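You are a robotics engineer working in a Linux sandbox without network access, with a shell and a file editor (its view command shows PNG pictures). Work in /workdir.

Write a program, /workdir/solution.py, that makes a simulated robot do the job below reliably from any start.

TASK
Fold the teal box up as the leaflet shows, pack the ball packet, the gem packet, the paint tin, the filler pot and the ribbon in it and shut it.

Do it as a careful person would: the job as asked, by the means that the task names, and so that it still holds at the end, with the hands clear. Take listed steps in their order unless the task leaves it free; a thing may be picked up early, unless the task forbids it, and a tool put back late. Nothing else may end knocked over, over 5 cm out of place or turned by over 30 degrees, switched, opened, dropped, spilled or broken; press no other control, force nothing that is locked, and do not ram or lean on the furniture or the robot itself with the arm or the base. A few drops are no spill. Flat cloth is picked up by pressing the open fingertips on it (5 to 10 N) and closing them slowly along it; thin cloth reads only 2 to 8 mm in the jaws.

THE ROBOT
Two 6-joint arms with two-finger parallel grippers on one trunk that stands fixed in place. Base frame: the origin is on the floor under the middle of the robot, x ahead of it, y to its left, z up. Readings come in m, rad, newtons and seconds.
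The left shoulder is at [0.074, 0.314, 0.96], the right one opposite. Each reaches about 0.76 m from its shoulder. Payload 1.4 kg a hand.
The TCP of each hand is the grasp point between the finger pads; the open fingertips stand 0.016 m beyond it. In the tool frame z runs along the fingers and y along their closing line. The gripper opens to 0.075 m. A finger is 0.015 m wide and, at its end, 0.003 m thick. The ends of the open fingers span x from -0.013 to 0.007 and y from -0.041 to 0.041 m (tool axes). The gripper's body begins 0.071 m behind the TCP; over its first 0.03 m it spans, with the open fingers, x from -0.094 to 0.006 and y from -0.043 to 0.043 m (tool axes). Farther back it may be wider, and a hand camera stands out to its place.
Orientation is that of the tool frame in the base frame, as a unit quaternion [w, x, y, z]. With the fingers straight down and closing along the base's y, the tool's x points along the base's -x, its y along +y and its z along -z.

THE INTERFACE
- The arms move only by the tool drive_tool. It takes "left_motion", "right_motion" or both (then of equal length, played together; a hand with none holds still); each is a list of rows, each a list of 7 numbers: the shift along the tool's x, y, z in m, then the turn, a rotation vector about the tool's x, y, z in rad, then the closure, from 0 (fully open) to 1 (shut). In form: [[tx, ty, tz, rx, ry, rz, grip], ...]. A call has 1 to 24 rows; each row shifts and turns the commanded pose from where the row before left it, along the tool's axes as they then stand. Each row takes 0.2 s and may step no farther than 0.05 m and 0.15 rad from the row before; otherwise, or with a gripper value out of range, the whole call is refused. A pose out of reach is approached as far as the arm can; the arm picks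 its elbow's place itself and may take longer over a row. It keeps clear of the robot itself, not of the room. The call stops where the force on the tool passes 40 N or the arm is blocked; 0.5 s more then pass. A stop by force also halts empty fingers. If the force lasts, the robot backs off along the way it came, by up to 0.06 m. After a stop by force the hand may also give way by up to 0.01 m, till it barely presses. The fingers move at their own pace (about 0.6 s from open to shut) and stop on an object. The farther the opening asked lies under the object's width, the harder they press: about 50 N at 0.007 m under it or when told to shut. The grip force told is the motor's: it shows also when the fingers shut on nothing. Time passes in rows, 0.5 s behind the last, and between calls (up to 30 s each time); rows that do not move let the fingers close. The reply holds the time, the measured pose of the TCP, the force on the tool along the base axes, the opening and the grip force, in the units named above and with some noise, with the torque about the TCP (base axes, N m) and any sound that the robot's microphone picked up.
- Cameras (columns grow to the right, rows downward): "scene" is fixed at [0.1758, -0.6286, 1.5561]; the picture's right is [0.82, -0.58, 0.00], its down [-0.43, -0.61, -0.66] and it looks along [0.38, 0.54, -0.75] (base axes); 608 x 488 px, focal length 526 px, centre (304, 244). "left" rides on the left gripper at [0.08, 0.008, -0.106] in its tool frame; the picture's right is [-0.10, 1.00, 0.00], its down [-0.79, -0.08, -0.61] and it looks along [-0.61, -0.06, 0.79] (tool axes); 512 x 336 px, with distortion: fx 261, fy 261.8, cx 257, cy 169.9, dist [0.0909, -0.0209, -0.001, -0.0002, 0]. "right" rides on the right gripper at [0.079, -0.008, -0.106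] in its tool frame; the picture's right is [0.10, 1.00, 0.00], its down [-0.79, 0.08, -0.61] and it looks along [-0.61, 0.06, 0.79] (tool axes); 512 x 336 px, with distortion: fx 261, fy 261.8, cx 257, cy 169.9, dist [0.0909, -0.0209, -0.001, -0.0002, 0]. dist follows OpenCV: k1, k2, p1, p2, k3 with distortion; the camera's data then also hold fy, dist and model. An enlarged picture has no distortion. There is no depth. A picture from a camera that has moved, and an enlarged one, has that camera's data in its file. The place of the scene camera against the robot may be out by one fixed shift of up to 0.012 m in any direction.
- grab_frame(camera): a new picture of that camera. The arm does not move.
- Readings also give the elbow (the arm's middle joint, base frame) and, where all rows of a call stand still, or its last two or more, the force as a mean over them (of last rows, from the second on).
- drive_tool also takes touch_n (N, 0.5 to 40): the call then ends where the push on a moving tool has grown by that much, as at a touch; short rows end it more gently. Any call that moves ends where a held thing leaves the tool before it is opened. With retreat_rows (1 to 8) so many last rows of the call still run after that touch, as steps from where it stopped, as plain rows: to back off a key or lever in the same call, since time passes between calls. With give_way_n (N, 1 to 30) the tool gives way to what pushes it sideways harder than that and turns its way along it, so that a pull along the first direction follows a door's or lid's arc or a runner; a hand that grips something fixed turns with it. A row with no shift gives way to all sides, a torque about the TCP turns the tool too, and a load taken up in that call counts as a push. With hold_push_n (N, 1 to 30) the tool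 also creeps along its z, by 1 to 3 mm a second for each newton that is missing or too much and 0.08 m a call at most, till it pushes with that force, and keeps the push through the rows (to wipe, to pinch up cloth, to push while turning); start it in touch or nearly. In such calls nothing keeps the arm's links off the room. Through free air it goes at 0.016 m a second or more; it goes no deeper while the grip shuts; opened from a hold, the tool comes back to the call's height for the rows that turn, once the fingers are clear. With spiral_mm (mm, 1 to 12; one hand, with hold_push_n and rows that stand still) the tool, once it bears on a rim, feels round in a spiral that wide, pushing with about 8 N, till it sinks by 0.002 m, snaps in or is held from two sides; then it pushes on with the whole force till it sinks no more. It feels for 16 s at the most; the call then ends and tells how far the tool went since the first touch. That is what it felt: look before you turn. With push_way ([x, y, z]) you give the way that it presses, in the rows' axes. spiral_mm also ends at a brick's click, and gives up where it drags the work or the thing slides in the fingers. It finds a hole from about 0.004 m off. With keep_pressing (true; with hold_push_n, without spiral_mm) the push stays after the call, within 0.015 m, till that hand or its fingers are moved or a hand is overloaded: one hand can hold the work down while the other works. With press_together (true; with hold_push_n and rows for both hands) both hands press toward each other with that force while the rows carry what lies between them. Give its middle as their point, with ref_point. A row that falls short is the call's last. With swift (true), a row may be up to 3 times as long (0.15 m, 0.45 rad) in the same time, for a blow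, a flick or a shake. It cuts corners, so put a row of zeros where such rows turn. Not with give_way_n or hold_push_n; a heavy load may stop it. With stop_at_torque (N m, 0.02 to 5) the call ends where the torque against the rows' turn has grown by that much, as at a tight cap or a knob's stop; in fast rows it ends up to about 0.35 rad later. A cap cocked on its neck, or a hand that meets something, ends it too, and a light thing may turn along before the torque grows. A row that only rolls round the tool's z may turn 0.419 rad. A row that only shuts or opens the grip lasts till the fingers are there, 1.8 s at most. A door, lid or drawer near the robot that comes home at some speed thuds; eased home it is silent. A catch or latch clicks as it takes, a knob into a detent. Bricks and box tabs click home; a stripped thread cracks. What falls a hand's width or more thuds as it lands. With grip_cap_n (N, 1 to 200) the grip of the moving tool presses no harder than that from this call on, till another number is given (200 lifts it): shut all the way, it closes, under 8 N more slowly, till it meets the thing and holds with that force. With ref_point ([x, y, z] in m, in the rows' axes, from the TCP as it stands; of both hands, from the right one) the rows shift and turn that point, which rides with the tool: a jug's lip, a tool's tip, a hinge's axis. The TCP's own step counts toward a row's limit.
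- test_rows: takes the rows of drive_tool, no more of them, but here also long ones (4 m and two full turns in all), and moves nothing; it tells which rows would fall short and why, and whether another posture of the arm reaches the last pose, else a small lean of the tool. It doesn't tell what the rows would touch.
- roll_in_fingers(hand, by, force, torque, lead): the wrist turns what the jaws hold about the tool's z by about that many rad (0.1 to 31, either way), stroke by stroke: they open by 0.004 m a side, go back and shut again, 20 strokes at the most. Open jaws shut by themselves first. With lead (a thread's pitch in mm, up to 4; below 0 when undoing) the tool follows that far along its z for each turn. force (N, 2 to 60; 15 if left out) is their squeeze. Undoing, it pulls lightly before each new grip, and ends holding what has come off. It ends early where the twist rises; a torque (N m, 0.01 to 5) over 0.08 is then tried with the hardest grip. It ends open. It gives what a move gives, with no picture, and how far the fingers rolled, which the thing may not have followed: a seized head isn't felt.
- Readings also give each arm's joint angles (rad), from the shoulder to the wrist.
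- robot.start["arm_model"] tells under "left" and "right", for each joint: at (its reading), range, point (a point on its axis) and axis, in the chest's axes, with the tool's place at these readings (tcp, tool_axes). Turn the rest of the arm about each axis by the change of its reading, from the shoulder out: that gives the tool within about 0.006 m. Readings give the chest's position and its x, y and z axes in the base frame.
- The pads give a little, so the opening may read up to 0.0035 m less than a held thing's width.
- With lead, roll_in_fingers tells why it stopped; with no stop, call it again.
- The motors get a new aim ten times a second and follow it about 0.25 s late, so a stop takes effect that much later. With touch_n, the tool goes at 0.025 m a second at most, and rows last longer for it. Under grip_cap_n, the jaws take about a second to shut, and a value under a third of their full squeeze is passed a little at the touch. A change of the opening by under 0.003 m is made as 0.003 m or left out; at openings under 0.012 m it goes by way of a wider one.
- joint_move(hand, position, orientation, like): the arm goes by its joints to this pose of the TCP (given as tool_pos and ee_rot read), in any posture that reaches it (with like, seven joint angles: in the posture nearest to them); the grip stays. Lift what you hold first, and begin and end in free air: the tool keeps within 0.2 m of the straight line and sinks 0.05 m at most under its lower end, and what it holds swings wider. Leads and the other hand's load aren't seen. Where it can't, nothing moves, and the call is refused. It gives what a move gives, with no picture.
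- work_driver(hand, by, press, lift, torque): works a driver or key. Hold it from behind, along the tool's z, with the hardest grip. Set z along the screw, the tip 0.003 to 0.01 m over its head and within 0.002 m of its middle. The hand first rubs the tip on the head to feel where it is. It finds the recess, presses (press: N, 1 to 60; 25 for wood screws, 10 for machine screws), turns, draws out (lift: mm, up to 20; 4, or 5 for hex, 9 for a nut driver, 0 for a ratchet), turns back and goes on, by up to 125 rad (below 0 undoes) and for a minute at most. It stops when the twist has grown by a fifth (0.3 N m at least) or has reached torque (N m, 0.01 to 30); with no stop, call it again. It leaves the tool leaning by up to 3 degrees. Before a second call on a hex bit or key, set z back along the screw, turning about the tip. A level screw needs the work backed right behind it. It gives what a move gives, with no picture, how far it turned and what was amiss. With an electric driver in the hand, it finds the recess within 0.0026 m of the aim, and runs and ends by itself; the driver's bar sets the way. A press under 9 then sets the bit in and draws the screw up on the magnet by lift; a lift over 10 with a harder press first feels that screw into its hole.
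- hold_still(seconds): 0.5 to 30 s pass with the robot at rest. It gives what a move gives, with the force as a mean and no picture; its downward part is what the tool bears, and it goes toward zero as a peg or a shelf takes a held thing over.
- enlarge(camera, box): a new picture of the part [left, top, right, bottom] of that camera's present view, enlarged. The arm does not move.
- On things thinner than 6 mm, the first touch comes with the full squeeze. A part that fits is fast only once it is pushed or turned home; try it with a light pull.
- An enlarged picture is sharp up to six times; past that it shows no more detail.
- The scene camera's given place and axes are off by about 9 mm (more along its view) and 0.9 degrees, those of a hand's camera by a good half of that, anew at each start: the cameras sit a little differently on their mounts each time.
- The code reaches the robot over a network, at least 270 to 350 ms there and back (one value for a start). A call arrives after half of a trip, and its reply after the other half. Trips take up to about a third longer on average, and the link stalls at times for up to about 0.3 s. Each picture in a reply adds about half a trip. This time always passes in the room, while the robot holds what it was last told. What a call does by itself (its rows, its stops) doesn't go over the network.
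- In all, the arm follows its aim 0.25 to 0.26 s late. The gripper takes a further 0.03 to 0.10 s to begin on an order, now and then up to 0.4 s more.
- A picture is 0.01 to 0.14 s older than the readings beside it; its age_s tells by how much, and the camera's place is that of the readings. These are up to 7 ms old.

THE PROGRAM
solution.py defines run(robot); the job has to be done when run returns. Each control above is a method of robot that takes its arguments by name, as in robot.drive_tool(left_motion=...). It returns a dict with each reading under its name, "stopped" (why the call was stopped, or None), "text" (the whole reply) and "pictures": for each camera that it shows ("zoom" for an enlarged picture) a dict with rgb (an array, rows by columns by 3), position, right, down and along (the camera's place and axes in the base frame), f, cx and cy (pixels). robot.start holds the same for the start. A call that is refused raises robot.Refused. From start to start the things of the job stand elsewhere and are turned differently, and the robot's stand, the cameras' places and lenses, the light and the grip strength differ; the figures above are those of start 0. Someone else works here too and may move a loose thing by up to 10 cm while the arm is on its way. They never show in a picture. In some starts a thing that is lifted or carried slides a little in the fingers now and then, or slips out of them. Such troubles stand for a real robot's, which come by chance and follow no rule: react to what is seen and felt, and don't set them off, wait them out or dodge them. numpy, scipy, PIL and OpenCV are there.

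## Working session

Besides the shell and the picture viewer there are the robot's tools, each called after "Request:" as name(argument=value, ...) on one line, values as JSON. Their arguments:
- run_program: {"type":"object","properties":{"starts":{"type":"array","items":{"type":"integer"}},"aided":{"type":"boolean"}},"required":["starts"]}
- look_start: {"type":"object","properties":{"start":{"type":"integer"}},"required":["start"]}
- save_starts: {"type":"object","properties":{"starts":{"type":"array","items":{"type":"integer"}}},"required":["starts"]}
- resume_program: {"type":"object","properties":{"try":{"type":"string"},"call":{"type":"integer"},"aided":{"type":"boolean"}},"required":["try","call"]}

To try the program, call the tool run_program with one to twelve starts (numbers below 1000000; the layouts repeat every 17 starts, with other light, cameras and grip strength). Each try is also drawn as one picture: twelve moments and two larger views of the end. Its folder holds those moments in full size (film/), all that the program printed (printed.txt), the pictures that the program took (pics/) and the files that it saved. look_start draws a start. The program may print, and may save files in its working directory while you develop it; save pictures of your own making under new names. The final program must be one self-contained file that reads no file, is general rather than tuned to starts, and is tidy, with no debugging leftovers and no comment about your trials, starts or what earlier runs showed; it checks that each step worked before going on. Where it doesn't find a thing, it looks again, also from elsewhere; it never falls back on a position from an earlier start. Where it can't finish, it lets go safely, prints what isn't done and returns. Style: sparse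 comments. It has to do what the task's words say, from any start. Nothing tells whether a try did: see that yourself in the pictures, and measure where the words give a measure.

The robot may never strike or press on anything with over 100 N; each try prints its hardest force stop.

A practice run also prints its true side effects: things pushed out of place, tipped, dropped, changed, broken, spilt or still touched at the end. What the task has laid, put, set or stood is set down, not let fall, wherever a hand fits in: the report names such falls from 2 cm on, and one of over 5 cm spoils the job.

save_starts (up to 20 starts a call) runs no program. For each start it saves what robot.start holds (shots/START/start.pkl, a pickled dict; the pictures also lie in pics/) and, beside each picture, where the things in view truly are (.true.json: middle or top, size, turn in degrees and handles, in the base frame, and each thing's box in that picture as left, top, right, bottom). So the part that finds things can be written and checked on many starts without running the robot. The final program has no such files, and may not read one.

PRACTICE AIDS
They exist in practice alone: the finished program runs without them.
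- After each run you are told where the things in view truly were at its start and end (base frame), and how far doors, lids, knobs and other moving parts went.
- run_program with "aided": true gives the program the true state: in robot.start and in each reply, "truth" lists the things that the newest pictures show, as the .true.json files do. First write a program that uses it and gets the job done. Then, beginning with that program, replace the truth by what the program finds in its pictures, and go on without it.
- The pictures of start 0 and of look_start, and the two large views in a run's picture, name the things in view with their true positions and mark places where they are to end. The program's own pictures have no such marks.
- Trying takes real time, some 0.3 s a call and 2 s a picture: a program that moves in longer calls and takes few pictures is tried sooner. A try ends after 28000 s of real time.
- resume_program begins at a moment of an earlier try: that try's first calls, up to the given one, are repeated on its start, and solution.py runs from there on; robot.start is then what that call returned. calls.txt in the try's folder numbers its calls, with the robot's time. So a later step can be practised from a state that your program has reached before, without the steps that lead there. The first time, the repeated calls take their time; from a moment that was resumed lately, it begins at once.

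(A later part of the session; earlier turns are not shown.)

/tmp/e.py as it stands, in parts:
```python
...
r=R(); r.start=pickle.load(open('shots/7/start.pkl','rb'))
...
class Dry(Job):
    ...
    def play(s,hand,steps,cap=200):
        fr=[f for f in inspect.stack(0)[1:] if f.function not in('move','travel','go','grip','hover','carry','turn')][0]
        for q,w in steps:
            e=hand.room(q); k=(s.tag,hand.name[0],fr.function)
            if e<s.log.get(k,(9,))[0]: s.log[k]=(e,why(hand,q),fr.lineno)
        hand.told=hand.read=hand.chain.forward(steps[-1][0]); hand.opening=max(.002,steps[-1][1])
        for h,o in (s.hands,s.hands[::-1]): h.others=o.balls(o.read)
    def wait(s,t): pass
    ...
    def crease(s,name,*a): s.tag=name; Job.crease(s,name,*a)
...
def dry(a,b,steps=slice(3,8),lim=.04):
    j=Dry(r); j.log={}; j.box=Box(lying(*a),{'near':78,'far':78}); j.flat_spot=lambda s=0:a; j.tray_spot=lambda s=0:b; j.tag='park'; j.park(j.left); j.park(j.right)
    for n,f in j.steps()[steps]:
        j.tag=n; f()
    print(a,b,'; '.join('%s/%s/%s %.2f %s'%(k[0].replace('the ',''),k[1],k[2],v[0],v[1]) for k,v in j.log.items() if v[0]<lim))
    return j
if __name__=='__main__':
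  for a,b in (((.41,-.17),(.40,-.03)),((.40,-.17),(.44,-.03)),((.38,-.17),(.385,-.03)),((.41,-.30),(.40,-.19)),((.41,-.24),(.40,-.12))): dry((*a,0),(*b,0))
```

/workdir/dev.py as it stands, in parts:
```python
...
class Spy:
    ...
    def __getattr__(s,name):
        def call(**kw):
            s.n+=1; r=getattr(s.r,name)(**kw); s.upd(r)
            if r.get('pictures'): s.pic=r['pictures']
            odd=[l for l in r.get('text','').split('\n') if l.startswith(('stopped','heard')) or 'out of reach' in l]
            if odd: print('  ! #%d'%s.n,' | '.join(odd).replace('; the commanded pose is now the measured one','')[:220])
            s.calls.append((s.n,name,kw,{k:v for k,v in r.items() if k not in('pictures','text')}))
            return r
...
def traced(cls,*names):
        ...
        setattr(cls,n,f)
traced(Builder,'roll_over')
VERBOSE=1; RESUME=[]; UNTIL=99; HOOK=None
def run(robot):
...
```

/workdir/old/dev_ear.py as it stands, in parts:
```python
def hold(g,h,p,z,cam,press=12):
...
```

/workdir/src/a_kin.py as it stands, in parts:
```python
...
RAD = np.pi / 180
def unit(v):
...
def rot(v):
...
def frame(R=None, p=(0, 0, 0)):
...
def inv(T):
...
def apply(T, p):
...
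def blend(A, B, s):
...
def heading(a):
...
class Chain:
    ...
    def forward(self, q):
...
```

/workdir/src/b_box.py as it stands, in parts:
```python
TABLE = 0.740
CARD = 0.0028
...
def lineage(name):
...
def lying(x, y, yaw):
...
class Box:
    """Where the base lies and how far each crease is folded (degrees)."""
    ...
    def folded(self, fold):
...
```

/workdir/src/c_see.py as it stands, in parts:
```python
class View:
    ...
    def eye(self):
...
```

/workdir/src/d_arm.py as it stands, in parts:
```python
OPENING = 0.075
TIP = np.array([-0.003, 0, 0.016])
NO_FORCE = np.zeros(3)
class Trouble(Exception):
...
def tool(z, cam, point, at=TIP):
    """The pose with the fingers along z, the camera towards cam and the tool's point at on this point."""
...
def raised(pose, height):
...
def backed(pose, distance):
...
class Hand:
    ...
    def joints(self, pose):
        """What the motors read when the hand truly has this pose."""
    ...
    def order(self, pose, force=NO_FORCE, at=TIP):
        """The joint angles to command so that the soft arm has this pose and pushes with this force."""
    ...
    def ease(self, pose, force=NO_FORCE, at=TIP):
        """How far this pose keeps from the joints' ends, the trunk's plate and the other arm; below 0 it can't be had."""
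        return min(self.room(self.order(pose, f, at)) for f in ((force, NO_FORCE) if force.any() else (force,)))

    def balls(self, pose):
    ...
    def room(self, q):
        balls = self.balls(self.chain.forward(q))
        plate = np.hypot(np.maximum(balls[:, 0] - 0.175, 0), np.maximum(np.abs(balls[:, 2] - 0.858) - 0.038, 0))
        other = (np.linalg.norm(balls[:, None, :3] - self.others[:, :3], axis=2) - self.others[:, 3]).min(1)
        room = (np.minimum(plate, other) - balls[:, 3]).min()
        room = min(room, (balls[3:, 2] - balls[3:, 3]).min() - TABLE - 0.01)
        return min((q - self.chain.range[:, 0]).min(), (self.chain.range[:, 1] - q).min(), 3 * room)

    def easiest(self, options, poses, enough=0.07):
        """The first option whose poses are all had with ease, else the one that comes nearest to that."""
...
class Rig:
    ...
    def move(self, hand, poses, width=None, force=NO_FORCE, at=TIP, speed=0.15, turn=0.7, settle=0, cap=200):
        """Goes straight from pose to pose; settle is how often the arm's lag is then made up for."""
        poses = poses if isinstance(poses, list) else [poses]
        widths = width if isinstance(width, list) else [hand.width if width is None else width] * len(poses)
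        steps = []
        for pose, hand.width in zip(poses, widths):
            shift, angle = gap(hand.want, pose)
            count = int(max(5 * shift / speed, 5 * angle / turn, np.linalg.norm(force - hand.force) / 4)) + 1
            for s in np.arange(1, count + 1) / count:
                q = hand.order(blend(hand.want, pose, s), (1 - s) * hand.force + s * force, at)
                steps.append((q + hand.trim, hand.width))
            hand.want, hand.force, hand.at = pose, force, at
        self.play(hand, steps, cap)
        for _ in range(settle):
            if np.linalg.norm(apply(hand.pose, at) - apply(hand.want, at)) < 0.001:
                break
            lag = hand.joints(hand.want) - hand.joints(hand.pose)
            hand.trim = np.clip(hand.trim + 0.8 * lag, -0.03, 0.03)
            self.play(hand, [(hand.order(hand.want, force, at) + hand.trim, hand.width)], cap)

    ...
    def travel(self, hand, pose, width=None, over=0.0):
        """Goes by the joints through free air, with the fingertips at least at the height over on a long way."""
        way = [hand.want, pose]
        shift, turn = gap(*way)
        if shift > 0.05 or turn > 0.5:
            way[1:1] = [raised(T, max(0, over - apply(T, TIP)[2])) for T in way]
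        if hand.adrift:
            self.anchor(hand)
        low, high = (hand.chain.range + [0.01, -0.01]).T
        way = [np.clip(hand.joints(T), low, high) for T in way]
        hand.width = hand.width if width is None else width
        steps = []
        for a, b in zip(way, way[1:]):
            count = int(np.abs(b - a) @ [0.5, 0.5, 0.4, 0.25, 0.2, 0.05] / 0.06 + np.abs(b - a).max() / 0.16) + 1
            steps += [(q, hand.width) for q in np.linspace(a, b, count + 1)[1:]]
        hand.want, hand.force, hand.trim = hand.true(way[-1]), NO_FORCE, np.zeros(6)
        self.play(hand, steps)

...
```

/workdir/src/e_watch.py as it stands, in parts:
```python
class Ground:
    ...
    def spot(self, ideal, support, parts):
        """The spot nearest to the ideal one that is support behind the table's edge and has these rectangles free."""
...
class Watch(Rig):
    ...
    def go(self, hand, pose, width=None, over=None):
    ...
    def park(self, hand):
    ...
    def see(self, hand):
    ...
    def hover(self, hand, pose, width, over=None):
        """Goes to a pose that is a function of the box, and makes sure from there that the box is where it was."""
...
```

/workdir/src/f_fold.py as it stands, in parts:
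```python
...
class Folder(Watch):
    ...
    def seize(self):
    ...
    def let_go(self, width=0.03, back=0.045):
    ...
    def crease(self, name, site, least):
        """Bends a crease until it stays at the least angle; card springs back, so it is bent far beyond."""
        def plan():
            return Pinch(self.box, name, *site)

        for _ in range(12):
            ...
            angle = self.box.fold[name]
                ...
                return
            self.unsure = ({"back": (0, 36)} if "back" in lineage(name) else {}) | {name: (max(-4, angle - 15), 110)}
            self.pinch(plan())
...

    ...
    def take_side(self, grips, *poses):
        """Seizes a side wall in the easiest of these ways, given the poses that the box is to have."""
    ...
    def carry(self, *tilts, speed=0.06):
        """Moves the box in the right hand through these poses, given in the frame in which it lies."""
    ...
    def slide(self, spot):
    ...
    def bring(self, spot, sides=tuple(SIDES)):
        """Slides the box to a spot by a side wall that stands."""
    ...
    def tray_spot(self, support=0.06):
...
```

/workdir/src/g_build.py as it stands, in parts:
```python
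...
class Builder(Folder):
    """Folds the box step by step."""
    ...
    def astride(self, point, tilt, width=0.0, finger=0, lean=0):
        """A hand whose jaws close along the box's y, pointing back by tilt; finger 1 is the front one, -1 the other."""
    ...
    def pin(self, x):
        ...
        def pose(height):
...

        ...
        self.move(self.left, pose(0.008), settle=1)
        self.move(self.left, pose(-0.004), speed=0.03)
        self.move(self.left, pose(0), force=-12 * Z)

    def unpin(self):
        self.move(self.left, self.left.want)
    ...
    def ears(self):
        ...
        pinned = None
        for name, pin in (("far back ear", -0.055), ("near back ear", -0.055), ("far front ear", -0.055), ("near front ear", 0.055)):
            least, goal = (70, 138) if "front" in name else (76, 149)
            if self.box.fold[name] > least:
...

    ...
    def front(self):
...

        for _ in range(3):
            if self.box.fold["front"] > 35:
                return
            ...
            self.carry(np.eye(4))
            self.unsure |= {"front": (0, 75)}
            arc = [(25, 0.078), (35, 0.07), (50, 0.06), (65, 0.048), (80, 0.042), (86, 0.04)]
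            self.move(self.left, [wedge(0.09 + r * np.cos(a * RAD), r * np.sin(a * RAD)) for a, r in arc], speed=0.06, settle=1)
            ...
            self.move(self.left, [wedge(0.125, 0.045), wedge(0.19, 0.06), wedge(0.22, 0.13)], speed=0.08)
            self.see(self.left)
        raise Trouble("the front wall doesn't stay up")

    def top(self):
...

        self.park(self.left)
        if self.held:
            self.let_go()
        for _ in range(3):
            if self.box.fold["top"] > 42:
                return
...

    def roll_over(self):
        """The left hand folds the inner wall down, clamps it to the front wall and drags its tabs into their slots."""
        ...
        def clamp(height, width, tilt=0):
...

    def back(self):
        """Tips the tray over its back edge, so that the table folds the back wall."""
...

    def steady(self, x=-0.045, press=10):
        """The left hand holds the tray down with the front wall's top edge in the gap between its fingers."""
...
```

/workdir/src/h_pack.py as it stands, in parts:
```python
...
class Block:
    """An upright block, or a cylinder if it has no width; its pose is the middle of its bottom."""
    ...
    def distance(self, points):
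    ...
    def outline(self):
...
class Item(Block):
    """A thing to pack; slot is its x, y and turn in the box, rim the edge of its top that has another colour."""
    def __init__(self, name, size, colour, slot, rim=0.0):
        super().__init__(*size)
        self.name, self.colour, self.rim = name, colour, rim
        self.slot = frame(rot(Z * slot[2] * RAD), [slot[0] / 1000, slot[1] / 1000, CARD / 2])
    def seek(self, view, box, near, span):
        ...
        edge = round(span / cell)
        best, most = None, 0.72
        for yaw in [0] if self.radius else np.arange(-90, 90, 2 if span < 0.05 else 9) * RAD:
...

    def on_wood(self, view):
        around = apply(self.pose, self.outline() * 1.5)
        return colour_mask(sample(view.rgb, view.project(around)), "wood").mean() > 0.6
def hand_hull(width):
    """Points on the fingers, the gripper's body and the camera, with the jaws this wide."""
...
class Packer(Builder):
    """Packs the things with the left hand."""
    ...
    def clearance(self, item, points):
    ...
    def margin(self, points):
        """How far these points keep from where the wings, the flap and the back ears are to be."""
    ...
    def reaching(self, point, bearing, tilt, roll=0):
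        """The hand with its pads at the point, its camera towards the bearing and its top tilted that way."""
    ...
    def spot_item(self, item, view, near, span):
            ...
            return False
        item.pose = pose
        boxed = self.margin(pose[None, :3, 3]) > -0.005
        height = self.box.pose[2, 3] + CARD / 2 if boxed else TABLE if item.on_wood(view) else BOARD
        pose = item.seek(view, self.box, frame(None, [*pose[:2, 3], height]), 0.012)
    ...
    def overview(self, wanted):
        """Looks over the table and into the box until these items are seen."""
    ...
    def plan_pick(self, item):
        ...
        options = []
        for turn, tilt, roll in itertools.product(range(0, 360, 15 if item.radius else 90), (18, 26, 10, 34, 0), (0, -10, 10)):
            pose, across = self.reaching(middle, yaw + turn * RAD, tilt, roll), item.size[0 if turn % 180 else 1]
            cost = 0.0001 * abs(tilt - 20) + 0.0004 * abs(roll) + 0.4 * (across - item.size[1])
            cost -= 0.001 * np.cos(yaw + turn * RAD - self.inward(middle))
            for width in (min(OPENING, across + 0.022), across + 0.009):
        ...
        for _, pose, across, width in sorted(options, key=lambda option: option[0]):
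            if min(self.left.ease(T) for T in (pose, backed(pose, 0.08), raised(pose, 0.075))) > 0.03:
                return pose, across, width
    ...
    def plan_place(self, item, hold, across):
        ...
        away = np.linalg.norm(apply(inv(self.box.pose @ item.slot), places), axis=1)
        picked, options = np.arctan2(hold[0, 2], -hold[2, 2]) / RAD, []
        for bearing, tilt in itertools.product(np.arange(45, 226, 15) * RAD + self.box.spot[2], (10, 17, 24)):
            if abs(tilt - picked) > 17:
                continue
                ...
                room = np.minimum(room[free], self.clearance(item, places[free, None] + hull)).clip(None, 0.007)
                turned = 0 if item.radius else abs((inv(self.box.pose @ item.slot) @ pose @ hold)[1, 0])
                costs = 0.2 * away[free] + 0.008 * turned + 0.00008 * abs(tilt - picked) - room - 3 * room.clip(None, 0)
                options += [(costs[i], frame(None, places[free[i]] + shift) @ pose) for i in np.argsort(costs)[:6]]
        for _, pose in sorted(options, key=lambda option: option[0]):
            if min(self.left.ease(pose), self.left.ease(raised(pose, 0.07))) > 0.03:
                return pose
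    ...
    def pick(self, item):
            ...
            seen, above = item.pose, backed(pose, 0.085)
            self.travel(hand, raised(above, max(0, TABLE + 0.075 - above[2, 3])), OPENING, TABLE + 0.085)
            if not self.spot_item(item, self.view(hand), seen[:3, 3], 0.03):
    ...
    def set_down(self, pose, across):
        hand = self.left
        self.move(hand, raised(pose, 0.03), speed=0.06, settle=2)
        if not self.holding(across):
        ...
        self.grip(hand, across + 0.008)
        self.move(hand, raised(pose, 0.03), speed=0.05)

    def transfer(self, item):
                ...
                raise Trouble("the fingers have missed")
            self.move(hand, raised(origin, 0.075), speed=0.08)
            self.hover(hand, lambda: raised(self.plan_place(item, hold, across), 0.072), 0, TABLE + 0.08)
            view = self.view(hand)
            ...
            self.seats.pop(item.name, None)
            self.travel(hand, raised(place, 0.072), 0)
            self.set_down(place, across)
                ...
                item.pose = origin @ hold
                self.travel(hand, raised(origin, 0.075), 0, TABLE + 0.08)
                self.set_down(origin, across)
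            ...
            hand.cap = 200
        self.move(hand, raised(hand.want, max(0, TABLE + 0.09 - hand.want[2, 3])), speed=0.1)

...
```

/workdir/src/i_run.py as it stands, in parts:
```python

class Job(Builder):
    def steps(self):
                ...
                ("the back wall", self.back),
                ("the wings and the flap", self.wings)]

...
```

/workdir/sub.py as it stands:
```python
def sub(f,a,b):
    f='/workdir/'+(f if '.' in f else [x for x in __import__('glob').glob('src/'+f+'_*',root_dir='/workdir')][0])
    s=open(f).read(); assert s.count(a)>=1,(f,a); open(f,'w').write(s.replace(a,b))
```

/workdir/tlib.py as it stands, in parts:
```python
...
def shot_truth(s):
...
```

```bash
cd /workdir && cat > /tmp/p4.py <<'E'
exec(open('/workdir/sub.py').read())
sub('h','best, most = None, 0.72','best, most = None, 0.72 if span < 0.05 else 0.85')
sub('h','''    def on_wood(self, view):
        around = apply(self.pose, self.outline() * 1.5)''','''    def on_wood(self, view, pose):
        around = apply(pose, self.outline() * 1.5)''')
sub('h','''        item.pose = pose
        boxed =''','''        boxed =''')
sub('h','item.on_wood(view)','item.on_wood(view, pose)')
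s=open('src/g_build.py').read()
a=s.index('    def roll_over(self):'); b=s.index('    def back(self):'); c=s.index('    def steady(self')
s=s[:a]+'''    def clamp(self, height, width, tilt=0):
        """The left hand astride the front wall, with its front finger on the wall's outer face."""
        def pose(lean, height, width, tilt=0):
            return self.astride([-0.01, 0.088, height], tilt, width, 1, lean)

        def key_poses(lean):
            return [pose(lean, 0.09, OPENING), (pose(lean, 0.02, 0.01), -30 * Z)]

        self.lean = self.left.easiest((0, 8, 14, 20), key_poses)
        return pose(self.lean, height, width, tilt)

    def roll_over(self):
        """The left hand stands the front wall up and folds the inner wall down behind it."""
        hand = self.left

        def push(front, top, inner, lever, tilt, width):
            panel = Box(np.eye(4), {"front": front, "top": top, "inner": inner}).frames["inner"]
            return self.astride(apply(panel, [-0.01, 0.1465 + lever / 1000, -CARD / 2]), tilt, width / 1000, -1, self.lean)

        down = self.clamp(0.02, 0.038, 4)
        now = [self.box.fold[name] for name in ("front", "top", "inner")]
        width = np.interp(sum(now), (100, 160), (40, 62))
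        start = frame(None, -0.015 * self.box.frames["inner"][:3, 2]) @ push(*now, 38, 72 - 0.8 * width, width)
        self.go(hand, frame(None, [0, 0.02, 0.05]) @ start, width / 1000)
        self.move(hand, start, settle=1)
        self.box, self.unsure = self.box.folded(self.TRAY), {"front": (20, 95)}
        for *way, press in ((60, 58, 0, 42, 35, 50, 0), (86, 62, 2, 44, 25, 56, 0), (89, 75, 5, 46, 22, 56, 1),
                            (89, 88, 10, 46, 18, 56, 3), (89, 88, 25, 45, 15, 50, 7), (89, 88, 40, 44, 10, 44, 7)):
            if sum(way[:3]) > sum(now):
                self.move(hand, push(*way), way[-1] / 1000, -press * Z, speed=0.04)
        # the front ears stand in the way till the inner wall has wedged them back
        for press in (7, 14, 21, 28):
            if apply(hand.pose, TIP)[2] > TABLE + 0.027:
                self.move(hand, down, 0.038, -press * Z, speed=0.03)
                say('down', press, apply(hand.pose, TIP)[2])

    def lock_tabs(self):
        """Clamps the inner wall to the front wall and drags it down until its tabs click into their slots."""
        hand = self.left
        self.move(hand, self.clamp(0.02, 0.04), 0.04, speed=0.03, settle=2)
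        for width in (0.033, 0.026, 0.02, 0.014, 0.009, 0.005):
            self.move(hand, [self.clamp(0.02, width)] * 2, width, speed=0.03)
        self.wait(3)
        grip = self.clamp(0.02, 0.008)
        for _ in range(3):
            for squeeze, press in ((14, 28), (18, 36)):
                if not self.locked:
                    self.move(hand, [grip] * 3, 0, -press * Z, cap=squeeze)
                    say('dragged', squeeze, press)
            self.move(hand, grip, 0, -10 * Z, cap=10)
            if self.locked:
                break
            self.move(hand, grip, 0.016, -10 * Z)
            self.move(hand, self.clamp(0.024, 0.012), 0.016, settle=1)
            self.grip(hand, 0, cap=30)
        self.move(hand, hand.want, 0.04, hand.force)
        self.move(hand, [self.clamp(0.02, 0.055), self.clamp(0.1, 0.055)], OPENING)

    def tray(self):
        for last in (False, False, True):
            if not self.locked:
                self.see(self.right)
                if self.box.fold["front"] < 80 < self.box.fold["inner"]:
                    self.box, self.unsure = self.box.folded({"top": 55}), {"inner": (0, 100)}
                self.take_side(self.HOLD, lying(*self.tray_spot()))
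                self.slide(self.tray_spot())
                if self.box.fold["front"] < 80:
                    self.roll_over()
                else:
                    self.go(self.left, self.clamp(0.1, 0.055), OPENING)
                self.lock_tabs()
            if self.locked:
                self.box, self.unsure = self.box.folded(self.TRAY), {}
            self.park(self.left)
            if self.held:
                self.carry(np.eye(4))
                self.let_go()
            self.see(self.right)
            if self.locked or last and self.clicks and self.box.fold["front"] > 86:
                return
        raise Trouble("the tabs don't click")

'''+s[b:c]+'''    def hold_tray(self):
        """The left hand takes the front wall and holds the tray down."""
        self.hover(self.left, lambda: self.clamp(0.1, 0.05), OPENING)
        self.move(self.left, self.clamp(0.035, 0.03), 0.05, speed=0.08, settle=1)
        self.move(self.left, self.clamp(0.035, 0.009), 0.03, speed=0.05, settle=1)
        self.grip(self.left, 0.004)
        if not 0.005 < self.left.opening < 0.014:
            raise Trouble("the front wall isn't in the fingers")
        self.move(self.left, self.left.want, force=-7 * Z)

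    def prop(self):
        """Lifts the lid by its flap so that it stays off the table, and bends a flap back that is folded too far."""
        def pose(back, flap):
            grip = tool([np.sin(lean * RAD), np.cos(lean * RAD), 0], -X, np.array([0, -0.325, 0]))
            return self.box.folded({"back": back, "lid": 0, "flap": flap}).frames["flap"] @ grip

        def now():
            return np.array([self.box.fold["back"] + 0.75 * self.box.fold["lid"], self.box.fold["flap"]])

        for _ in range(3):
            if now()[0] > 15 and now()[1] < 74:
                return
            goal = 52, np.interp(now()[1], (66, 93), (52, 35))
            for lean in (0, 10, 20, 30):
                if min(self.right.ease(T) for T in (backed(pose(*now()), 0.06), pose(*now()), pose(*goal))) > 0.07:
                    break
            self.hover(self.right, lambda: backed(pose(*now()), 0.06), 0.04)
            self.move(self.right, pose(*now()), settle=1)
            start, self.unsure = now(), {"back": (0, 45), "lid": (-6, 20), "flap": (40, 95)}
            self.grip(self.right, 0.015)
            self.seize()
            self.move(self.right, [pose(*angles) for angles in np.linspace(start, goal, 10)], force=-2 * Y, speed=0.1)
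            self.wait(5)
            self.move(self.right, [pose(*angles) for angles in np.linspace(goal, (27, 62), 6)], speed=0.1)
            self.let_go(0.04, 0.06)
            self.see(self.right)
        raise Trouble("the lid doesn't stay off the table")

    def wings(self):
        self.bring(self.tray_spot(0.082))
        self.park(self.right)
        self.hold_tray()
        for wing in ("far wing", "near wing"):
            if self.box.fold[wing] < 84:
                self.crease(wing, (-0.235, -Y, 157), 84)
        if self.box.fold["flap"] < 55:
            self.crease("flap", (-0.015, -X, 110), 55)
        self.prop()
        self.move(self.left, self.left.want)
        self.move(self.left, [self.clamp(0.035, 0.03), self.clamp(0.1, 0.04)], 0.05)
'''
open('src/g_build.py','w').write(s)
sub('g','''            self.unsure |= {"front": (0, 75)}
''','''            self.unsure = {"front": (0, 75), "top": (0, 15)}
''')
sub('g','''            self.see(self.left)
        raise Trouble("the front''','''            self.park(self.left)
            self.let_go()
            self.see(self.right)
        raise Trouble("the front''')
sub('g','''        self.park(self.left)
        if self.held:
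            self.let_go()
        for _ in range(3):
            if self.box.fold["top"] > 42''','''        for _ in range(3):
            if self.box.fold["top"] > 42''')
sub('g','(70, 138) if "front"','(66, 132) if "front"')
sub('f','''({"back": (0, 36)} if "back" in lineage(name) else {}) | {name: (max(-4, angle - 15), 110)}''','''{"back": (0, 36)} if self.box.fold["back"] > 3 and "back" in lineage(name) else {}
            self.unsure[name] = max(-4, angle - 15), 110''')
sub('g','''        self.move(self.left, pose(-0.004), speed=0.03)
        self.move(self.left, pose(0), force=-12 * Z)
''','''        self.move(self.left, pose(-0.004), speed=0.03)
        self.move(self.left, pose(0), force=-12 * Z)
        say('pinned', (apply(inv(self.box.pose) @ self.left.pose, TIP) * 1e3))
''')
E
python3 /tmp/p4.py; cat > src/i_shut.py <<'E'


class Closer(Packer):
    """Shuts the lid with the right hand while the left one steadies the box."""

    def steady(self):
        """The left hand holds the box down with the front wall's top edge in the gap between its fingers."""
        def pose(y, z):
            return self.astride([-0.045, y, z], 58, 0.013, 1)

        for _ in range(3):
            self.hover(self.left, lambda: pose(0.125, 0.095), 0.013)
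            self.move(self.left, pose(0.098, 0.051), settle=2)
            self.move(self.left, pose(0.084, 0.051), speed=0.03, settle=1)
            self.move(self.left, pose(0.084, 0.038), speed=0.03)
            self.move(self.left, pose(0.085, 0.042), force=-9 * Z - Y)
            say('steady', (apply(inv(self.box.pose) @ self.left.pose, TIP) * 1e3))
            if self.left.pose[2, 3] > self.left.want[2, 3] - 0.012:
                return
            self.unsteady()
        raise Trouble("the box can't be steadied")

    def unsteady(self):
        self.move(self.left, self.left.want)
        self.move(self.left, raised(backed(self.left.want, 0.04), 0.015))

    def on_lid(self, back, lid, tilt, depth=22):
        """The open right hand whose rear finger pushes the lid: by its edge while that is low, then on its outer face."""
        panel = Box(np.eye(4), {"back": back, "lid": lid}).frames["lid"]
        if back + lid < 90 - tilt:
            point = apply(panel, [0, -0.3034, -CARD / 2]) - rot(X * tilt * RAD) @ Z * depth / 1000
        else:
            point = apply(panel, [0, depth / 1000 - 0.3024, -CARD / 2])
        return self.astride(point, -tilt, OPENING, -1, self.lean)

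    def tucking(self, lid, tilt, flap, lever):
        """Pose and opening of the right hand with one finger on the lid and the other on the flap."""
        frames = Box(np.eye(4), {"back": 89, "lid": lid, "flap": flap}).frames
        point = apply(frames["flap"], [0.01, -0.3024 - lever / 1000, -CARD / 2])
        normal, across = frames["lid"][:3, 2], rot(X * tilt * RAD) @ -Y
        width = (apply(frames["lid"], [0, -0.25, -CARD / 2]) - point) @ normal / (across @ normal)
        return self.astride(point, -tilt, width, 1, self.lean), width

    def swing_lid(self):
        hand = self.right

        def behind():
            return self.on_lid(self.box.fold["back"], self.box.fold["lid"], 35) @ frame(None, -0.015 * Y)

        if self.box.fold["back"] < 60:
            self.hover(hand, lambda: backed(behind(), 0.06), OPENING)
            self.move(hand, behind(), speed=0.08, settle=1)
            backs = np.arange(88, self.box.fold["back"], -10)[::-1]
            way = [(back, 0, 35) for back in backs] + [(89, 10, 35), (89, 20, 35)]
        else:
            self.hover(hand, lambda: backed(self.on_lid(self.box.fold["back"], self.box.fold["lid"], 30, 30), 0.05), OPENING)
            way = [(self.box.fold["back"], self.box.fold["lid"], 30, 30)]
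        way += [step for step in ((89, 35, 30, 25), (89, 45, 22, 30), (89, 55, 12, 32)) if step[1] > way[-1][1]]
        self.unsure = {"back": (20, 95), "lid": (-6, 95)}
        self.move(hand, [self.on_lid(*step) for step in way + [(89, 62, 5, 35)]], speed=0.08, settle=1)

    def shut(self):
        hand = self.right
        self.steady()
        for self.lean in (0, 8, 14, 20):
            if min(hand.ease(T) for T in (self.on_lid(25, 0, 35), self.on_lid(89, 10, 35), self.tucking(77, -10, 112, 20)[0])) > 0.07:
                break
        self.swing_lid()
        say('swung', self.lean)
        for step in ((62, 0, 70, 32), (63, -4, 85, 28), (65, -6, 100, 26), (68, -8, 112, 25), (73, -8, 114, 24), (77, -10, 112, 20)):
            pose, width = self.tucking(*step)
            self.move(hand, [pose] * 2, width, speed=0.04, settle=2)
            self.view(self.left)
            say('tuck', step)
        self.move(hand, self.on_lid(89, 79, -5, 52), OPENING, speed=0.04, settle=1)
        self.box, self.unsure = self.box.folded({"back": 89, "flap": 95, "near wing": 89, "far wing": 89}), {"lid": (60, 92)}
        self.look(hand)
        if self.box.fold["lid"] < 76.5:
            raise Trouble("the flap isn't in")
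        for step in ((89, 81, 10, 52), (89, 86, 15, 52), (90, 90, 15, 52), (90, 92, 15, 52)):
            self.move(hand, self.on_lid(*step), speed=0.04, settle=1)
            say('press', step, self.right.pose[2, 3] - self.right.want[2, 3])
        self.wait(15)
        self.move(hand, raised(hand.want, 0.09), speed=0.04)
        self.unsteady()
        self.wait(5)
        self.box, self.unsure = self.box.folded({"back": 90, "flap": 89}), {"lid": (40, 94)}
        self.see(hand)
        if self.box.fold["lid"] < 87:
            raise Trouble("the lid doesn't stay shut")
E
git mv 2>/dev/null; mv src/i_run.py src/j_run.py; python3 - <<'E'
exec(open('/workdir/sub.py').read())
sub('j','class Job(Builder)','class Job(Closer)')
sub('j','''("the wings and the flap", self.wings)]''','''("the wings and the flap", self.wings),
                ("packing", self.pack),
                ("shutting the lid", self.shut)]''')
E
cat > /tmp/e2.py <<'E'
exec(open('/tmp/e.py').read().split("if __"+"name__")[0])
def say(*a): pass
class D2(Dry):
    def view(s,h): return None
    def look(s,h):
        if 'lid' in s.unsure and len(s.unsure)==1: s.box=s.box.folded({'lid':90}); s.unsure={}
        if 'lid' in s.unsure: s.box=s.box.folded({'back':25,'flap':63}); s.unsure={}
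        return Dry.look(s,h)
    def spot_item(s,item,view,near,span):
        if item.pose is None: t=s.tr[item.name]; item.pose=frame(rot(Z*t['yaw']*RAD),[*(np.array(t['centre'][:2])+[.008,-.006]),BOARD])
        if s.margin(item.pose[None,:3,3])>0: item.pose=s.last; s.seats[item.name]=inv(s.box.pose)@item.pose
        return True
    def holding(s,a): return True
    def plan_pick(s,item):
        s.tag=item.name[:3]; r=Job.plan_pick(s,item); s.pk=r[0]; return r
    def plan_place(s,item,hold,across):
        t0=time.time(); p=Job.plan_place(s,item,hold,across); T=p@hold; s.last=frame(rot(Z*np.arctan2(T[1,0],T[0,0])),[*T[:2,3],TABLE+CARD])
        d=lambda p:'%d/%d'%(np.arctan2(p[1,0],p[0,0])/RAD%360,np.arccos(-p[2,2])/RAD+.5)
        s.out[item.name]='%s %s>%s %s w%d c%.0f'%(item.name[:3],d(s.pk),d(p),(apply(inv(s.box.pose),T[:3,3])[:2]*1e3).round().astype(int),across*1e3,1e3*s.clearance(item,apply(p,hand_hull(across+.008)))); s.dt=time.time()-t0
        return p
Item.seek=lambda *a:None
def dry2(k,b,lim=.03):
    j=D2(r); j.log={}; j.out={}; j.tr=shot_truth(k); j.clicks=2; j.box=Box(lying(*b,0),Builder.TRAY|{'near back ear':88,'far back ear':88,'back':29}); j.tray_spot=lambda s=0:(*b,0); j.tag='park'; j.park(j.left); j.park(j.right)
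    def grip(hand,w,cap=200): Job.grip(j,hand,w,cap); hand.opening=max(hand.opening,.008) if hand is j.left else hand.opening
    j.grip=grip
    for n,f in j.steps()[8:]:
        j.tag=n
        try: f()
        except Trouble as t: print('TROUBLE',n,t)
    print(k,b,'%.1fs'%j.dt,' | '.join(j.out.values())); print('   ','; '.join('%s/%s/%s %.2f %s'%(k[0].replace('the ',''),k[1],k[2],v[0],v[1]) for k,v in j.log.items() if v[0]<lim))
if __name__=='__main__':
    for k,b in ((7,(.39,-.03)),(9,(.44,-.03)),(3,(.375,-.185)),(11,(.39,-.12))): dry2(k,b)
E
python3 /tmp/e2.py
```

```text
Trouble with the ball packet: there is no room for the ball packet
Trouble with the ball packet: there is no room for the ball packet
Trouble with the ball packet: there is no room for the ball packet
Trouble with the ball packet: there is no room for the ball packet
Trouble with the ball packet: there is no room for the ball packet
Trouble with the gem packet: there is no room for the gem packet
Trouble with the gem packet: there is no room for the gem packet
Trouble with the gem packet: there is no room for the gem packet
Trouble with the gem packet: there is no room for the gem packet
Trouble with the gem packet: there is no room for the gem packet
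Trouble with the paint tin: there is no room for the paint tin
Trouble with the paint tin: there is no room for the paint tin
Trouble with the paint tin: there is no room for the paint tin
Trouble with the paint tin: there is no room for the paint tin
Trouble with the paint tin: there is no room for the paint tin
Trouble with the filler pot: there is no room for the filler pot
Trouble with the filler pot: there is no room for the filler pot
Trouble with the filler pot: there is no room for the filler pot
Trouble with the filler pot: there is no room for the filler pot
Trouble with the filler pot: there is no room for the filler pot
Trouble with the ribbon: there is no room for the ribbon
Trouble with the ribbon: there is no room for the ribbon
Trouble with the ribbon: there is no room for the ribbon
Trouble with the ribbon: there is no room for the ribbon
Trouble with the ribbon: there is no room for the ribbon
Trouble with the ball packet: there is no room for the ball packet
Trouble with the ball packet: there is no room for the ball packet
Trouble with the ball packet: there is no room for the ball packet
Trouble with the ball packet: there is no room for the ball packet
Trouble with the ball packet: there is no room for the ball packet
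Trouble with the gem packet: there is no room for the gem packet
Trouble with the gem packet: there is no room for the gem packet
Trouble with the gem packet: there is no room for the gem packet
Trouble with the gem packet: there is no room for the gem packet
Trouble with the gem packet: there is no room for the gem packet
Trouble with the paint tin: there is no room for the paint tin
Trouble with the paint tin: there is no room for the paint tin
Trouble with the paint tin: there is no room for the paint tin
Trouble with the paint tin: there is no room for the paint tin
Trouble with the paint tin: there is no room for the paint tin
Trouble with the filler pot: there is no room for the filler pot
Trouble with the filler pot: there is no room for the filler pot
Trouble with the filler pot: there is no room for the filler pot
Trouble with the filler pot: there is no room for the filler pot
Trouble with the filler pot: there is no room for the filler pot
Trouble with the ribbon: there is no room for the ribbon
Trouble with the ribbon: there is no room for the ribbon
Trouble with the ribbon: there is no room for the ribbon
Trouble with the ribbon: there is no room for the ribbon
Trouble with the ribbon: there is no room for the ribbon
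TROUBLE packing the ball packet doesn't lie in the box
TROUBLE shutting the lid the box can't be steadiedTraceback (most recent call last):
  File "/tmp/e2.py", line 32, in <module>
    for k,b in ((7,(.39,-.03)),(9,(.44,-.03)),(3,(.375,-.185)),(11,(.39,-.12))): dry2(k,b)
                                                                                 ~~~~^^^^^
  File "/tmp/e2.py", line 30, in dry2
    print(k,b,'%.1fs'%j.dt,' | '.join(j.out.values())); print('   ','; '.join('%s/%s/%s %.2f %s'%(k[0].replace('the ',''),k[1],k[2],v[0],v[1]) for k,v in j.log.items() if v[0]<lim))
                      ^^^^
AttributeError: 'D2' object has no attribute 'dt'
```

```bash
cd /workdir && python3 - <<'E'
exec(open('/workdir/sub.py').read())
sub('h','np.arctan2(hold[0, 2], -hold[2, 2])','np.arctan2(-hold[0, 2], -hold[2, 2])')
s=open('/tmp/e.py').read()
s=s.replace("hand.told=hand.read=hand.chain.forward(steps[-1][0]);","hand.told=hand.chain.forward(steps[-1][0]); hand.read=hand.chain.forward(hand.joints(hand.want));")
open('/tmp/e.py','w').write(s)
E
python3 /tmp/e2.py 2>&1 | uniq
```

```text
TROUBLE packing the ball packet doesn't lie in the box
7 (0.39, -0.03) 0.8s bal 250/18>180/17 [38 26] w40 c7 | gem 250/18>180/17 [-42  -4] w34 c11 | pai 160/18>90/17 [-30  41] w45 c5 | fil 175/18>90/24 [-23 -51] w48 c8 | rib 160/18>59/10 [ 26 -23] w44 c5
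    far wing/r/pinch -0.01 plate; far wing/r/roll -0.00 plate; near wing/r/push_over 0.02 plate; shutting lid/l/steady 0.01 J3-
TROUBLE packing the ball packet is out of reach
Traceback (most recent call last):
  File "/tmp/e2.py", line 32, in <module>
    for k,b in ((7,(.39,-.03)),(9,(.44,-.03)),(3,(.375,-.185)),(11,(.39,-.12))): dry2(k,b)
                                                                                 ~~~~^^^^^
  File "/tmp/e2.py", line 30, in dry2
    print(k,b,'%.1fs'%j.dt,' | '.join(j.out.values())); print('   ','; '.join('%s/%s/%s %.2f %s'%(k[0].replace('the ',''),k[1],k[2],v[0],v[1]) for k,v in j.log.items() if v[0]<lim))
                      ^^^^
AttributeError: 'D2' object has no attribute 'dt'
```

```bash
cd /workdir && cat > /tmp/t2.py <<'E'
exec(open('/tmp/e.py').read().split("if __"+"name__")[0])
j=Dry(r); j.tag=''; j.park(j.right); h=j.left
print(h.chain.point[:3],h.chain.links)
for x in (.6,.65,.694,.72):
  m=np.array([x,.223,BOARD+.01])
  print(x,[ (t,[round(h.ease(T),2) for T in (lambda p:(p,backed(p,.08),raised(p,.075)))(j.reaching(m,193*RAD,t))]) for t in (18,26,34,42,50)])
E
python3 /tmp/t2.py | sed 's/np.float64//g'
```

```text
[[0.06 0.3  0.92]
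 [0.08 0.3  0.96]
 [0.1  0.29 1.22]] [(0.26397791574296503), (0.25222196573653144), (0.07403290894688186)]
0.6 [(18, [(0.23), (0.46), (0.15)]), (26, [(0.18), (0.4), (0.41)]), (34, [(0.13), (0.32), (0.35)]), (42, [(0.07), (0.25), (0.29)]), (50, [(0.01), (0.16), (0.23)])]
0.65 [(18, [(-0.26), (-0.26), (-0.26)]), (26, [(0.1), (0.4), (-0.26)]), (34, [(0.13), (0.33), (0.35)]), (42, [(0.07), (0.25), (0.3)]), (50, [(0.01), (0.16), (0.24)])]
0.694 [(18, [(-0.26), (-0.26), (-0.26)]), (26, [(-0.26), (-0.26), (-0.26)]), (34, [(-0.26), (0.33), (-0.26)]), (42, [(0.07), (0.25), (0.29)]), (50, [(0.01), (0.17), (0.24)])]
0.72 [(18, [(-0.26), (-0.26), (-0.26)]), (26, [(-0.26), (-0.26), (-0.26)]), (34, [(-0.26), (-0.01), (-0.26)]), (42, [(-0.1), (0.25), (-0.26)]), (50, [(0.02), (0.17), (0.24)])]
```

```bash
cd /workdir && python3 - <<'E'
exec(open('/workdir/sub.py').read())
sub('d','''        room = min(room, (balls[3:, 2] - balls[3:, 3]).min() - TABLE - 0.01)
''','')
sub('d','''the trunk's plate and the other arm; below 0 it can't be had."""
        return min(self.room(self.order(pose, f, at)) for f in ((force, NO_FORCE) if force.any() else (force,)))
''','''the table, the trunk and the other arm; below 0 it can't be had."""
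        height = (apply(pose, self.BALLS[3:, :3])[:, 2] - self.BALLS[3:, 3]).min() - TABLE - 0.01
        return min(3 * height, *(self.room(self.order(pose, f, at)) for f in ((force, NO_FORCE) if force.any() else (force,))))

    def lifted(self, pose, height):
        """The pose raised, and drawn in as far as the arm's length asks for."""
        pose = raised(pose, max(0, height))
        inward = frame(None, 0.005 * unit((self.chain.point[0] - pose[:3, 3]) * [1, 1, 0]))
        for _ in range(30):
            if self.joints(pose)[2] < self.chain.range[2, 0] + 0.04:
                pose = inward @ pose
        return pose
''')
sub('d','[raised(T, max(0, over - apply(T, TIP)[2])) for T in way]','[hand.lifted(T, over - apply(T, TIP)[2]) for T in way]')
sub('d','''            if self.joints(pose)[2] < self.chain.range[2, 0] + 0.04:
                pose = inward @ pose
''','''            if self.joints(pose)[2] > self.chain.range[2, 0] + 0.04:
                break
            pose = inward @ pose
''')
sub('h','''        for turn, tilt, roll in itertools.product(range(0, 360, 15 if item.radius else 90), (18, 26, 10, 34, 0), (0, -10, 10)):
            pose, across = self.reaching(middle, yaw + turn * RAD, tilt, roll), item.size[0 if turn % 180 else 1]
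            cost = 0.0001 * abs(tilt - 20) + 0.0004 * abs(roll) + 0.4 * (across - item.size[1])
''','''        turns, offsets = (range(0, 360, 15), [0]) if item.radius else (range(0, 360, 90), (0, 0.011))
        for turn, offset, tilt, roll in itertools.product(turns, offsets, (0, 10, 18, 25, 31, 37, 43), (0, -10, 10)):
            pose = self.reaching(middle + offset * heading(yaw + turn * RAD), yaw + turn * RAD, tilt, roll)
            across = item.size[0 if turn % 180 else 1]
            cost = 0.0002 * abs(tilt - 20) + 0.0004 * abs(roll) + 0.4 * (across - item.size[1]) + 0.15 * offset
''')
sub('h','(pose, backed(pose, 0.08), raised(pose, 0.075)))','(pose, backed(pose, 0.08), raised(pose, 0.01)))')
sub('h','abs(tilt - picked) > 17','abs(tilt - picked) > 21')
sub('h','self.left.ease(raised(pose, 0.07))','self.left.ease(raised(pose, 0.06))')
sub('h','self.move(hand, raised(origin, 0.075), speed=0.08)','self.move(hand, [hand.lifted(origin, height) for height in (0.03, 0.075)], speed=0.08)')
sub('h','raised(self.plan_place(item, hold, across), 0.072)','hand.lifted(self.plan_place(item, hold, across), 0.072)')
sub('h','raised(place, 0.072)','hand.lifted(place, 0.072)')
sub('h','self.travel(hand, raised(origin, 0.075), 0','self.travel(hand, hand.lifted(origin, 0.075), 0')
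sub('h','raised(pose, 0.03), speed=0.06','hand.lifted(pose, 0.03), speed=0.06')
sub('h','raised(pose, 0.03), speed=0.05','hand.lifted(pose, 0.03), speed=0.05')
sub('h','raised(hand.want, max(0, TABLE + 0.09 - hand.want[2, 3]))','hand.lifted(hand.want, TABLE + 0.09 - hand.want[2, 3])')
sub('h','raised(above, max(0, TABLE + 0.075 - above[2, 3]))','hand.lifted(above, TABLE + 0.075 - above[2, 3])')
s=open('/tmp/e2.py').read()
s=s.replace("if s.margin(item.pose[None,:3,3])>0:","if s.margin(item.pose[None,:3,3])>0 and item.name not in s.seats:").replace('[.008,-.006]','[.002,0]')
s=s.replace("for k,b in ((7,(.39,-.03)),(9,(.44,-.03)),(3,(.375,-.185)),(11,(.39,-.12))): dry2(k,b)","for k,b in eval(sys.argv[1]): dry2(k,b)")
s=s.replace("for k,v in j.log.items() if v[0]<lim","for k,v in j.log.items() if v[0]<lim")
open('/tmp/e2.py','w').write(s)
E
python3 /tmp/e2.py "((7,(.39,-.03)),(9,(.44,-.03)),(3,(.375,-.185)),(11,(.39,-.12)))" 2>&1 | uniq
```

```text
7 (0.39, -0.03) 0.9s bal 250/18>180/17 [38 26] w40 c7 | gem 250/18>180/17 [-42  -4] w34 c11 | pai 160/18>90/17 [-30  41] w45 c5 | fil 175/18>90/24 [-23 -51] w48 c8 | rib 175/18>59/17 [ 26 -27] w44 c4
    
9 (0.44, -0.03) 1.0s bal 192/37>90/24 [18 26] w58 c8 | gem 102/37>180/24 [-42  -4] w34 c10 | pai 178/18>90/17 [-42  41] w45 c-1 | fil 162/18>90/24 [-23 -51] w48 c8 | rib 178/18>105/24 [ 34 -27] w44 c4
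    wings and flap/l/hold_tray 0.01 J4+; far wing/r/crease 0.01 J4+; far wing/r/pinch -0.26 J3-; packing/l/overview 0.01 J4+
Trouble with the filler pot: there is no room for the filler pot
Trouble with the ribbon: there is no room for the ribbon
Trouble with the filler pot: there is no room for the filler pot
Trouble with the ribbon: there is no room for the ribbon
TROUBLE packing the filler pot doesn't lie in the box
3 (0.375, -0.185) 1.3s bal 152/18>150/24 [34 22] w40 c4 | gem 152/18>165/24 [-30  -4] w34 c9 | pai 167/18>90/24 [-30  45] w45 c4
    shutting lid/l/steady 0.01 J4+; shutting lid/r/swing_lid 0.01 J4+
11 (0.39, -0.12) 1.0s bal 232/18>180/17 [38 26] w40 c7 | gem 232/18>180/17 [-42  -4] w34 c11 | pai 172/18>90/17 [-30  41] w45 c5 | fil 142/18>90/24 [-23 -51] w48 c8 | rib 172/18>105/24 [ 34 -27] w44 c4
    shutting lid/r/swing_lid 0.01 J4+
```

```bash
cd /workdir && python3 - <<'E'
exec(open('/workdir/sub.py').read())
sub('d','q = hand.order(blend(hand.want, pose, s), (1','q = hand.order(hand.lifted(blend(hand.want, pose, s), 0), (1')
sub('h','''        picked, options = np''','''        awaited = [Block(*other.dimensions, self.box.pose @ other.slot) for other in self.items
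                   if other is not item and other.name not in self.seats]
        picked, options = np''')
sub('h','''                turned = 0 if item.radius else abs((inv(self.box.pose @ item.slot) @ pose @ hold)[1, 0])
                costs = 0.2 * away[free] + 0.008 * turned + 0.00008 * abs(tilt - picked) - room - 3 * room.clip(None, 0)
''','''                crowding = sum((0.01 - block.distance(feet[free]).min(1)).clip(0) for block in awaited)
                costs = 0.15 * away[free] + 0.5 * crowding + 0.00008 * abs(tilt - picked) - room - 3 * room.clip(None, 0)
''')
sub('h','self.name, self.colour, self.rim = name, colour, rim','self.name, self.dimensions, self.colour, self.rim = name, size, colour, rim')
sub('h','''        self.park(self.right)
        self.overview(''','''        if np.linalg.norm((self.box.pose[:3, 3] - self.left.chain.point[0])[:2]) > 0.53 and not self.seats:
            self.park(self.left)
            self.bring(self.ground.spot((0.35, -0.03), 0.07, [(-0.1, 0.1, -0.15, 0.11), (-0.1, 0.1, -0.35, -0.15)]), ["near"])
        self.park(self.right)
        self.overview(''')
s=open('/tmp/e2.py').read()
s=s.replace("j.tag='park'","j.ground=R(); j.ground.spot=lambda *a:(.35,b[1]+.04,0); j.tag='park'")
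open('/tmp/e2.py','w').write(s)
E
(python3 /tmp/e2.py "((9,(.44,-.03)),(3,(.375,-.185)),(0,(.43,-.03)),(1,(.39,-.17)))" 2>&1 | uniq > /tmp/a.txt &  python3 /tmp/e2.py "((12,(.43,-.03)),(15,(.39,-.03)),(14,(.39,-.08)),(4,(.39,-.1)))" 2>&1 | uniq > /tmp/b.txt; wait); cat /tmp/a.txt /tmp/b.txt
```

```text
9 (0.44, -0.03) 0.9s bal 192/37>90/17 [26 26] w58 c4 | gem 102/37>180/24 [-42  -4] w34 c10 | pai 178/18>105/24 [-38  37] w45 c-0 | fil 162/18>90/24 [-23 -51] w48 c8 | rib 178/18>105/24 [ 34 -27] w44 c4
    wings and flap/l/hold_tray 0.01 J4+; far wing/r/crease 0.01 J4+; far wing/r/pinch 0.01 J4+; packing/l/overview 0.01 J4+
3 (0.375, -0.185) 0.9s bal 152/18>180/17 [38 26] w40 c7 | gem 152/18>180/10 [-42  -4] w34 c19 | pai 167/18>90/17 [-30  41] w45 c5 | fil 167/18>90/24 [-23 -51] w48 c8 | rib 152/18>105/24 [ 34 -27] w44 c4
    shutting lid/r/swing_lid 0.01 J4+
0 (0.43, -0.03) 1.0s bal 214/18>180/17 [38 26] w40 c7 | gem 214/18>180/17 [-42  -4] w34 c11 | pai 169/18>90/17 [-30  41] w45 c5 | fil 169/31>90/24 [-23 -51] w48 c7 | rib 169/18>105/24 [ 34 -27] w44 c4
    far wing/r/crease 0.01 J4+; far wing/r/pinch 0.00 J4+; packing/l/overview 0.01 J4+
1 (0.39, -0.17) 1.0s bal 141/18>180/17 [38 26] w40 c7 | gem 141/18>180/10 [-42  -4] w34 c19 | pai 141/18>90/17 [-30  41] w45 c5 | fil 141/18>90/24 [-23 -51] w48 c8 | rib 156/18>105/24 [ 34 -27] w44 c4
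    shutting lid/r/swing_lid 0.01 J4+
12 (0.43, -0.03) 1.0s bal 245/18>180/17 [38 26] w40 c7 | gem 245/18>180/17 [-42  -4] w34 c11 | pai 170/25>90/17 [-30  41] w45 c5 | fil 170/31>90/24 [-23 -51] w48 c7 | rib 170/18>105/24 [ 34 -27] w44 c4
    far wing/r/crease 0.01 J4+; far wing/r/pinch 0.00 J4+; packing/l/overview 0.01 J4+
15 (0.39, -0.03) 1.0s bal 125/18>180/17 [38 26] w40 c7 | gem 125/18>180/17 [-42  -4] w34 c11 | pai 184/18>90/17 [-30  41] w45 c5 | fil 184/18>90/24 [-23 -51] w48 c8 | rib 170/18>59/10 [ 26 -23] w44 c5
    shutting lid/l/steady 0.01 J4+
14 (0.39, -0.08) 1.0s bal 224/18>180/17 [38 26] w40 c7 | gem 224/18>180/17 [-42  -4] w34 c11 | pai 178/18>90/17 [-30  41] w45 c5 | fil 164/18>90/24 [-23 -51] w48 c8 | rib 164/18>105/24 [ 34 -27] w44 c4
    packing/l/overview 0.02 J4+
4 (0.39, -0.1) 1.0s bal 132/18>180/17 [38 26] w40 c7 | gem 132/18>180/17 [-42  -4] w34 c11 | pai 177/25>90/17 [-30  41] w45 c5 | fil 177/18>90/24 [-23 -51] w48 c8 | rib 162/18>105/24 [ 34 -27] w44 c4
    wings and flap/l/hold_tray 0.01 J4+; packing/l/overview 0.01 J4+; shutting lid/r/swing_lid 0.01 J4+
```

```bash
cd /workdir && python3 - <<'E'
exec(open('/workdir/sub.py').read())
sub('dev.py',"traced(Builder,'roll_over')\n",'''traced(Builder,'lock_tabs','prop')
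def rel(spy,name):
    b=spy.T.get('teal box'); t=spy.now.get(name)
    if not b or not t: return ''
    p=rot(-Z*(b['yaw']-180)*RAD)@(np.array(t['centre'])-b['centre'])
    return 'true in box (%.0f %.0f %.0f) yaw %.0f tilt %d'%(*p*1e3,(t['yaw']-b['yaw']+90)%180-90,t['tilt'])
_spot=Packer.spot_item; ITEMLOOKS=[]
def spot_item(self,item,view,near,span):
    ok=_spot(self,item,view,near,span); spy=self.robot; t=spy.now.get(item.name)
    if not ok: print('  #%d no %s (span %.2f)'%(spy.n,item.name,span)) if span<.1 or item.pose is not None else 0
    elif item.name in self.seats: print('  #%d %s %.2f seat'%(spy.n,item.name,item.score),(self.seats[item.name][:2,3]*1e3).round(),rel(spy,item.name))
    elif span<.1 or t and np.linalg.norm(item.pose[:2,3]-t['centre'][:2])>.03: print('  #%d %s %.2f z%.0f'%(spy.n,item.name,item.score,item.pose[2,3]*1e3-740),((item.pose[:2,3]-t['centre'][:2])*1e3).round() if t else item.pose[:2,3]*1e3)
    return ok
Packer.spot_item=spot_item
_seek=Item.seek
def seek(self,view,box,near,span):
    r=_seek(self,view,box,near,span)
    if span==0.02: print('  #%d in hand'%JOB.robot.n,None if r is None else ((inv(near)@r)[:2,3]*1e3).round(),'%.2f w%.1f %.0fN'%(self.score,JOB.left.opening*1e3,JOB.left.squeeze))
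    return r
Item.seek=seek
LIMIT=3000
''')
sub('dev.py',"s.n+=1; r=getattr","assert s.t<LIMIT,'time limit'; s.n+=1; r=getattr")
E
./mk.py
```

```text
(no output)
```

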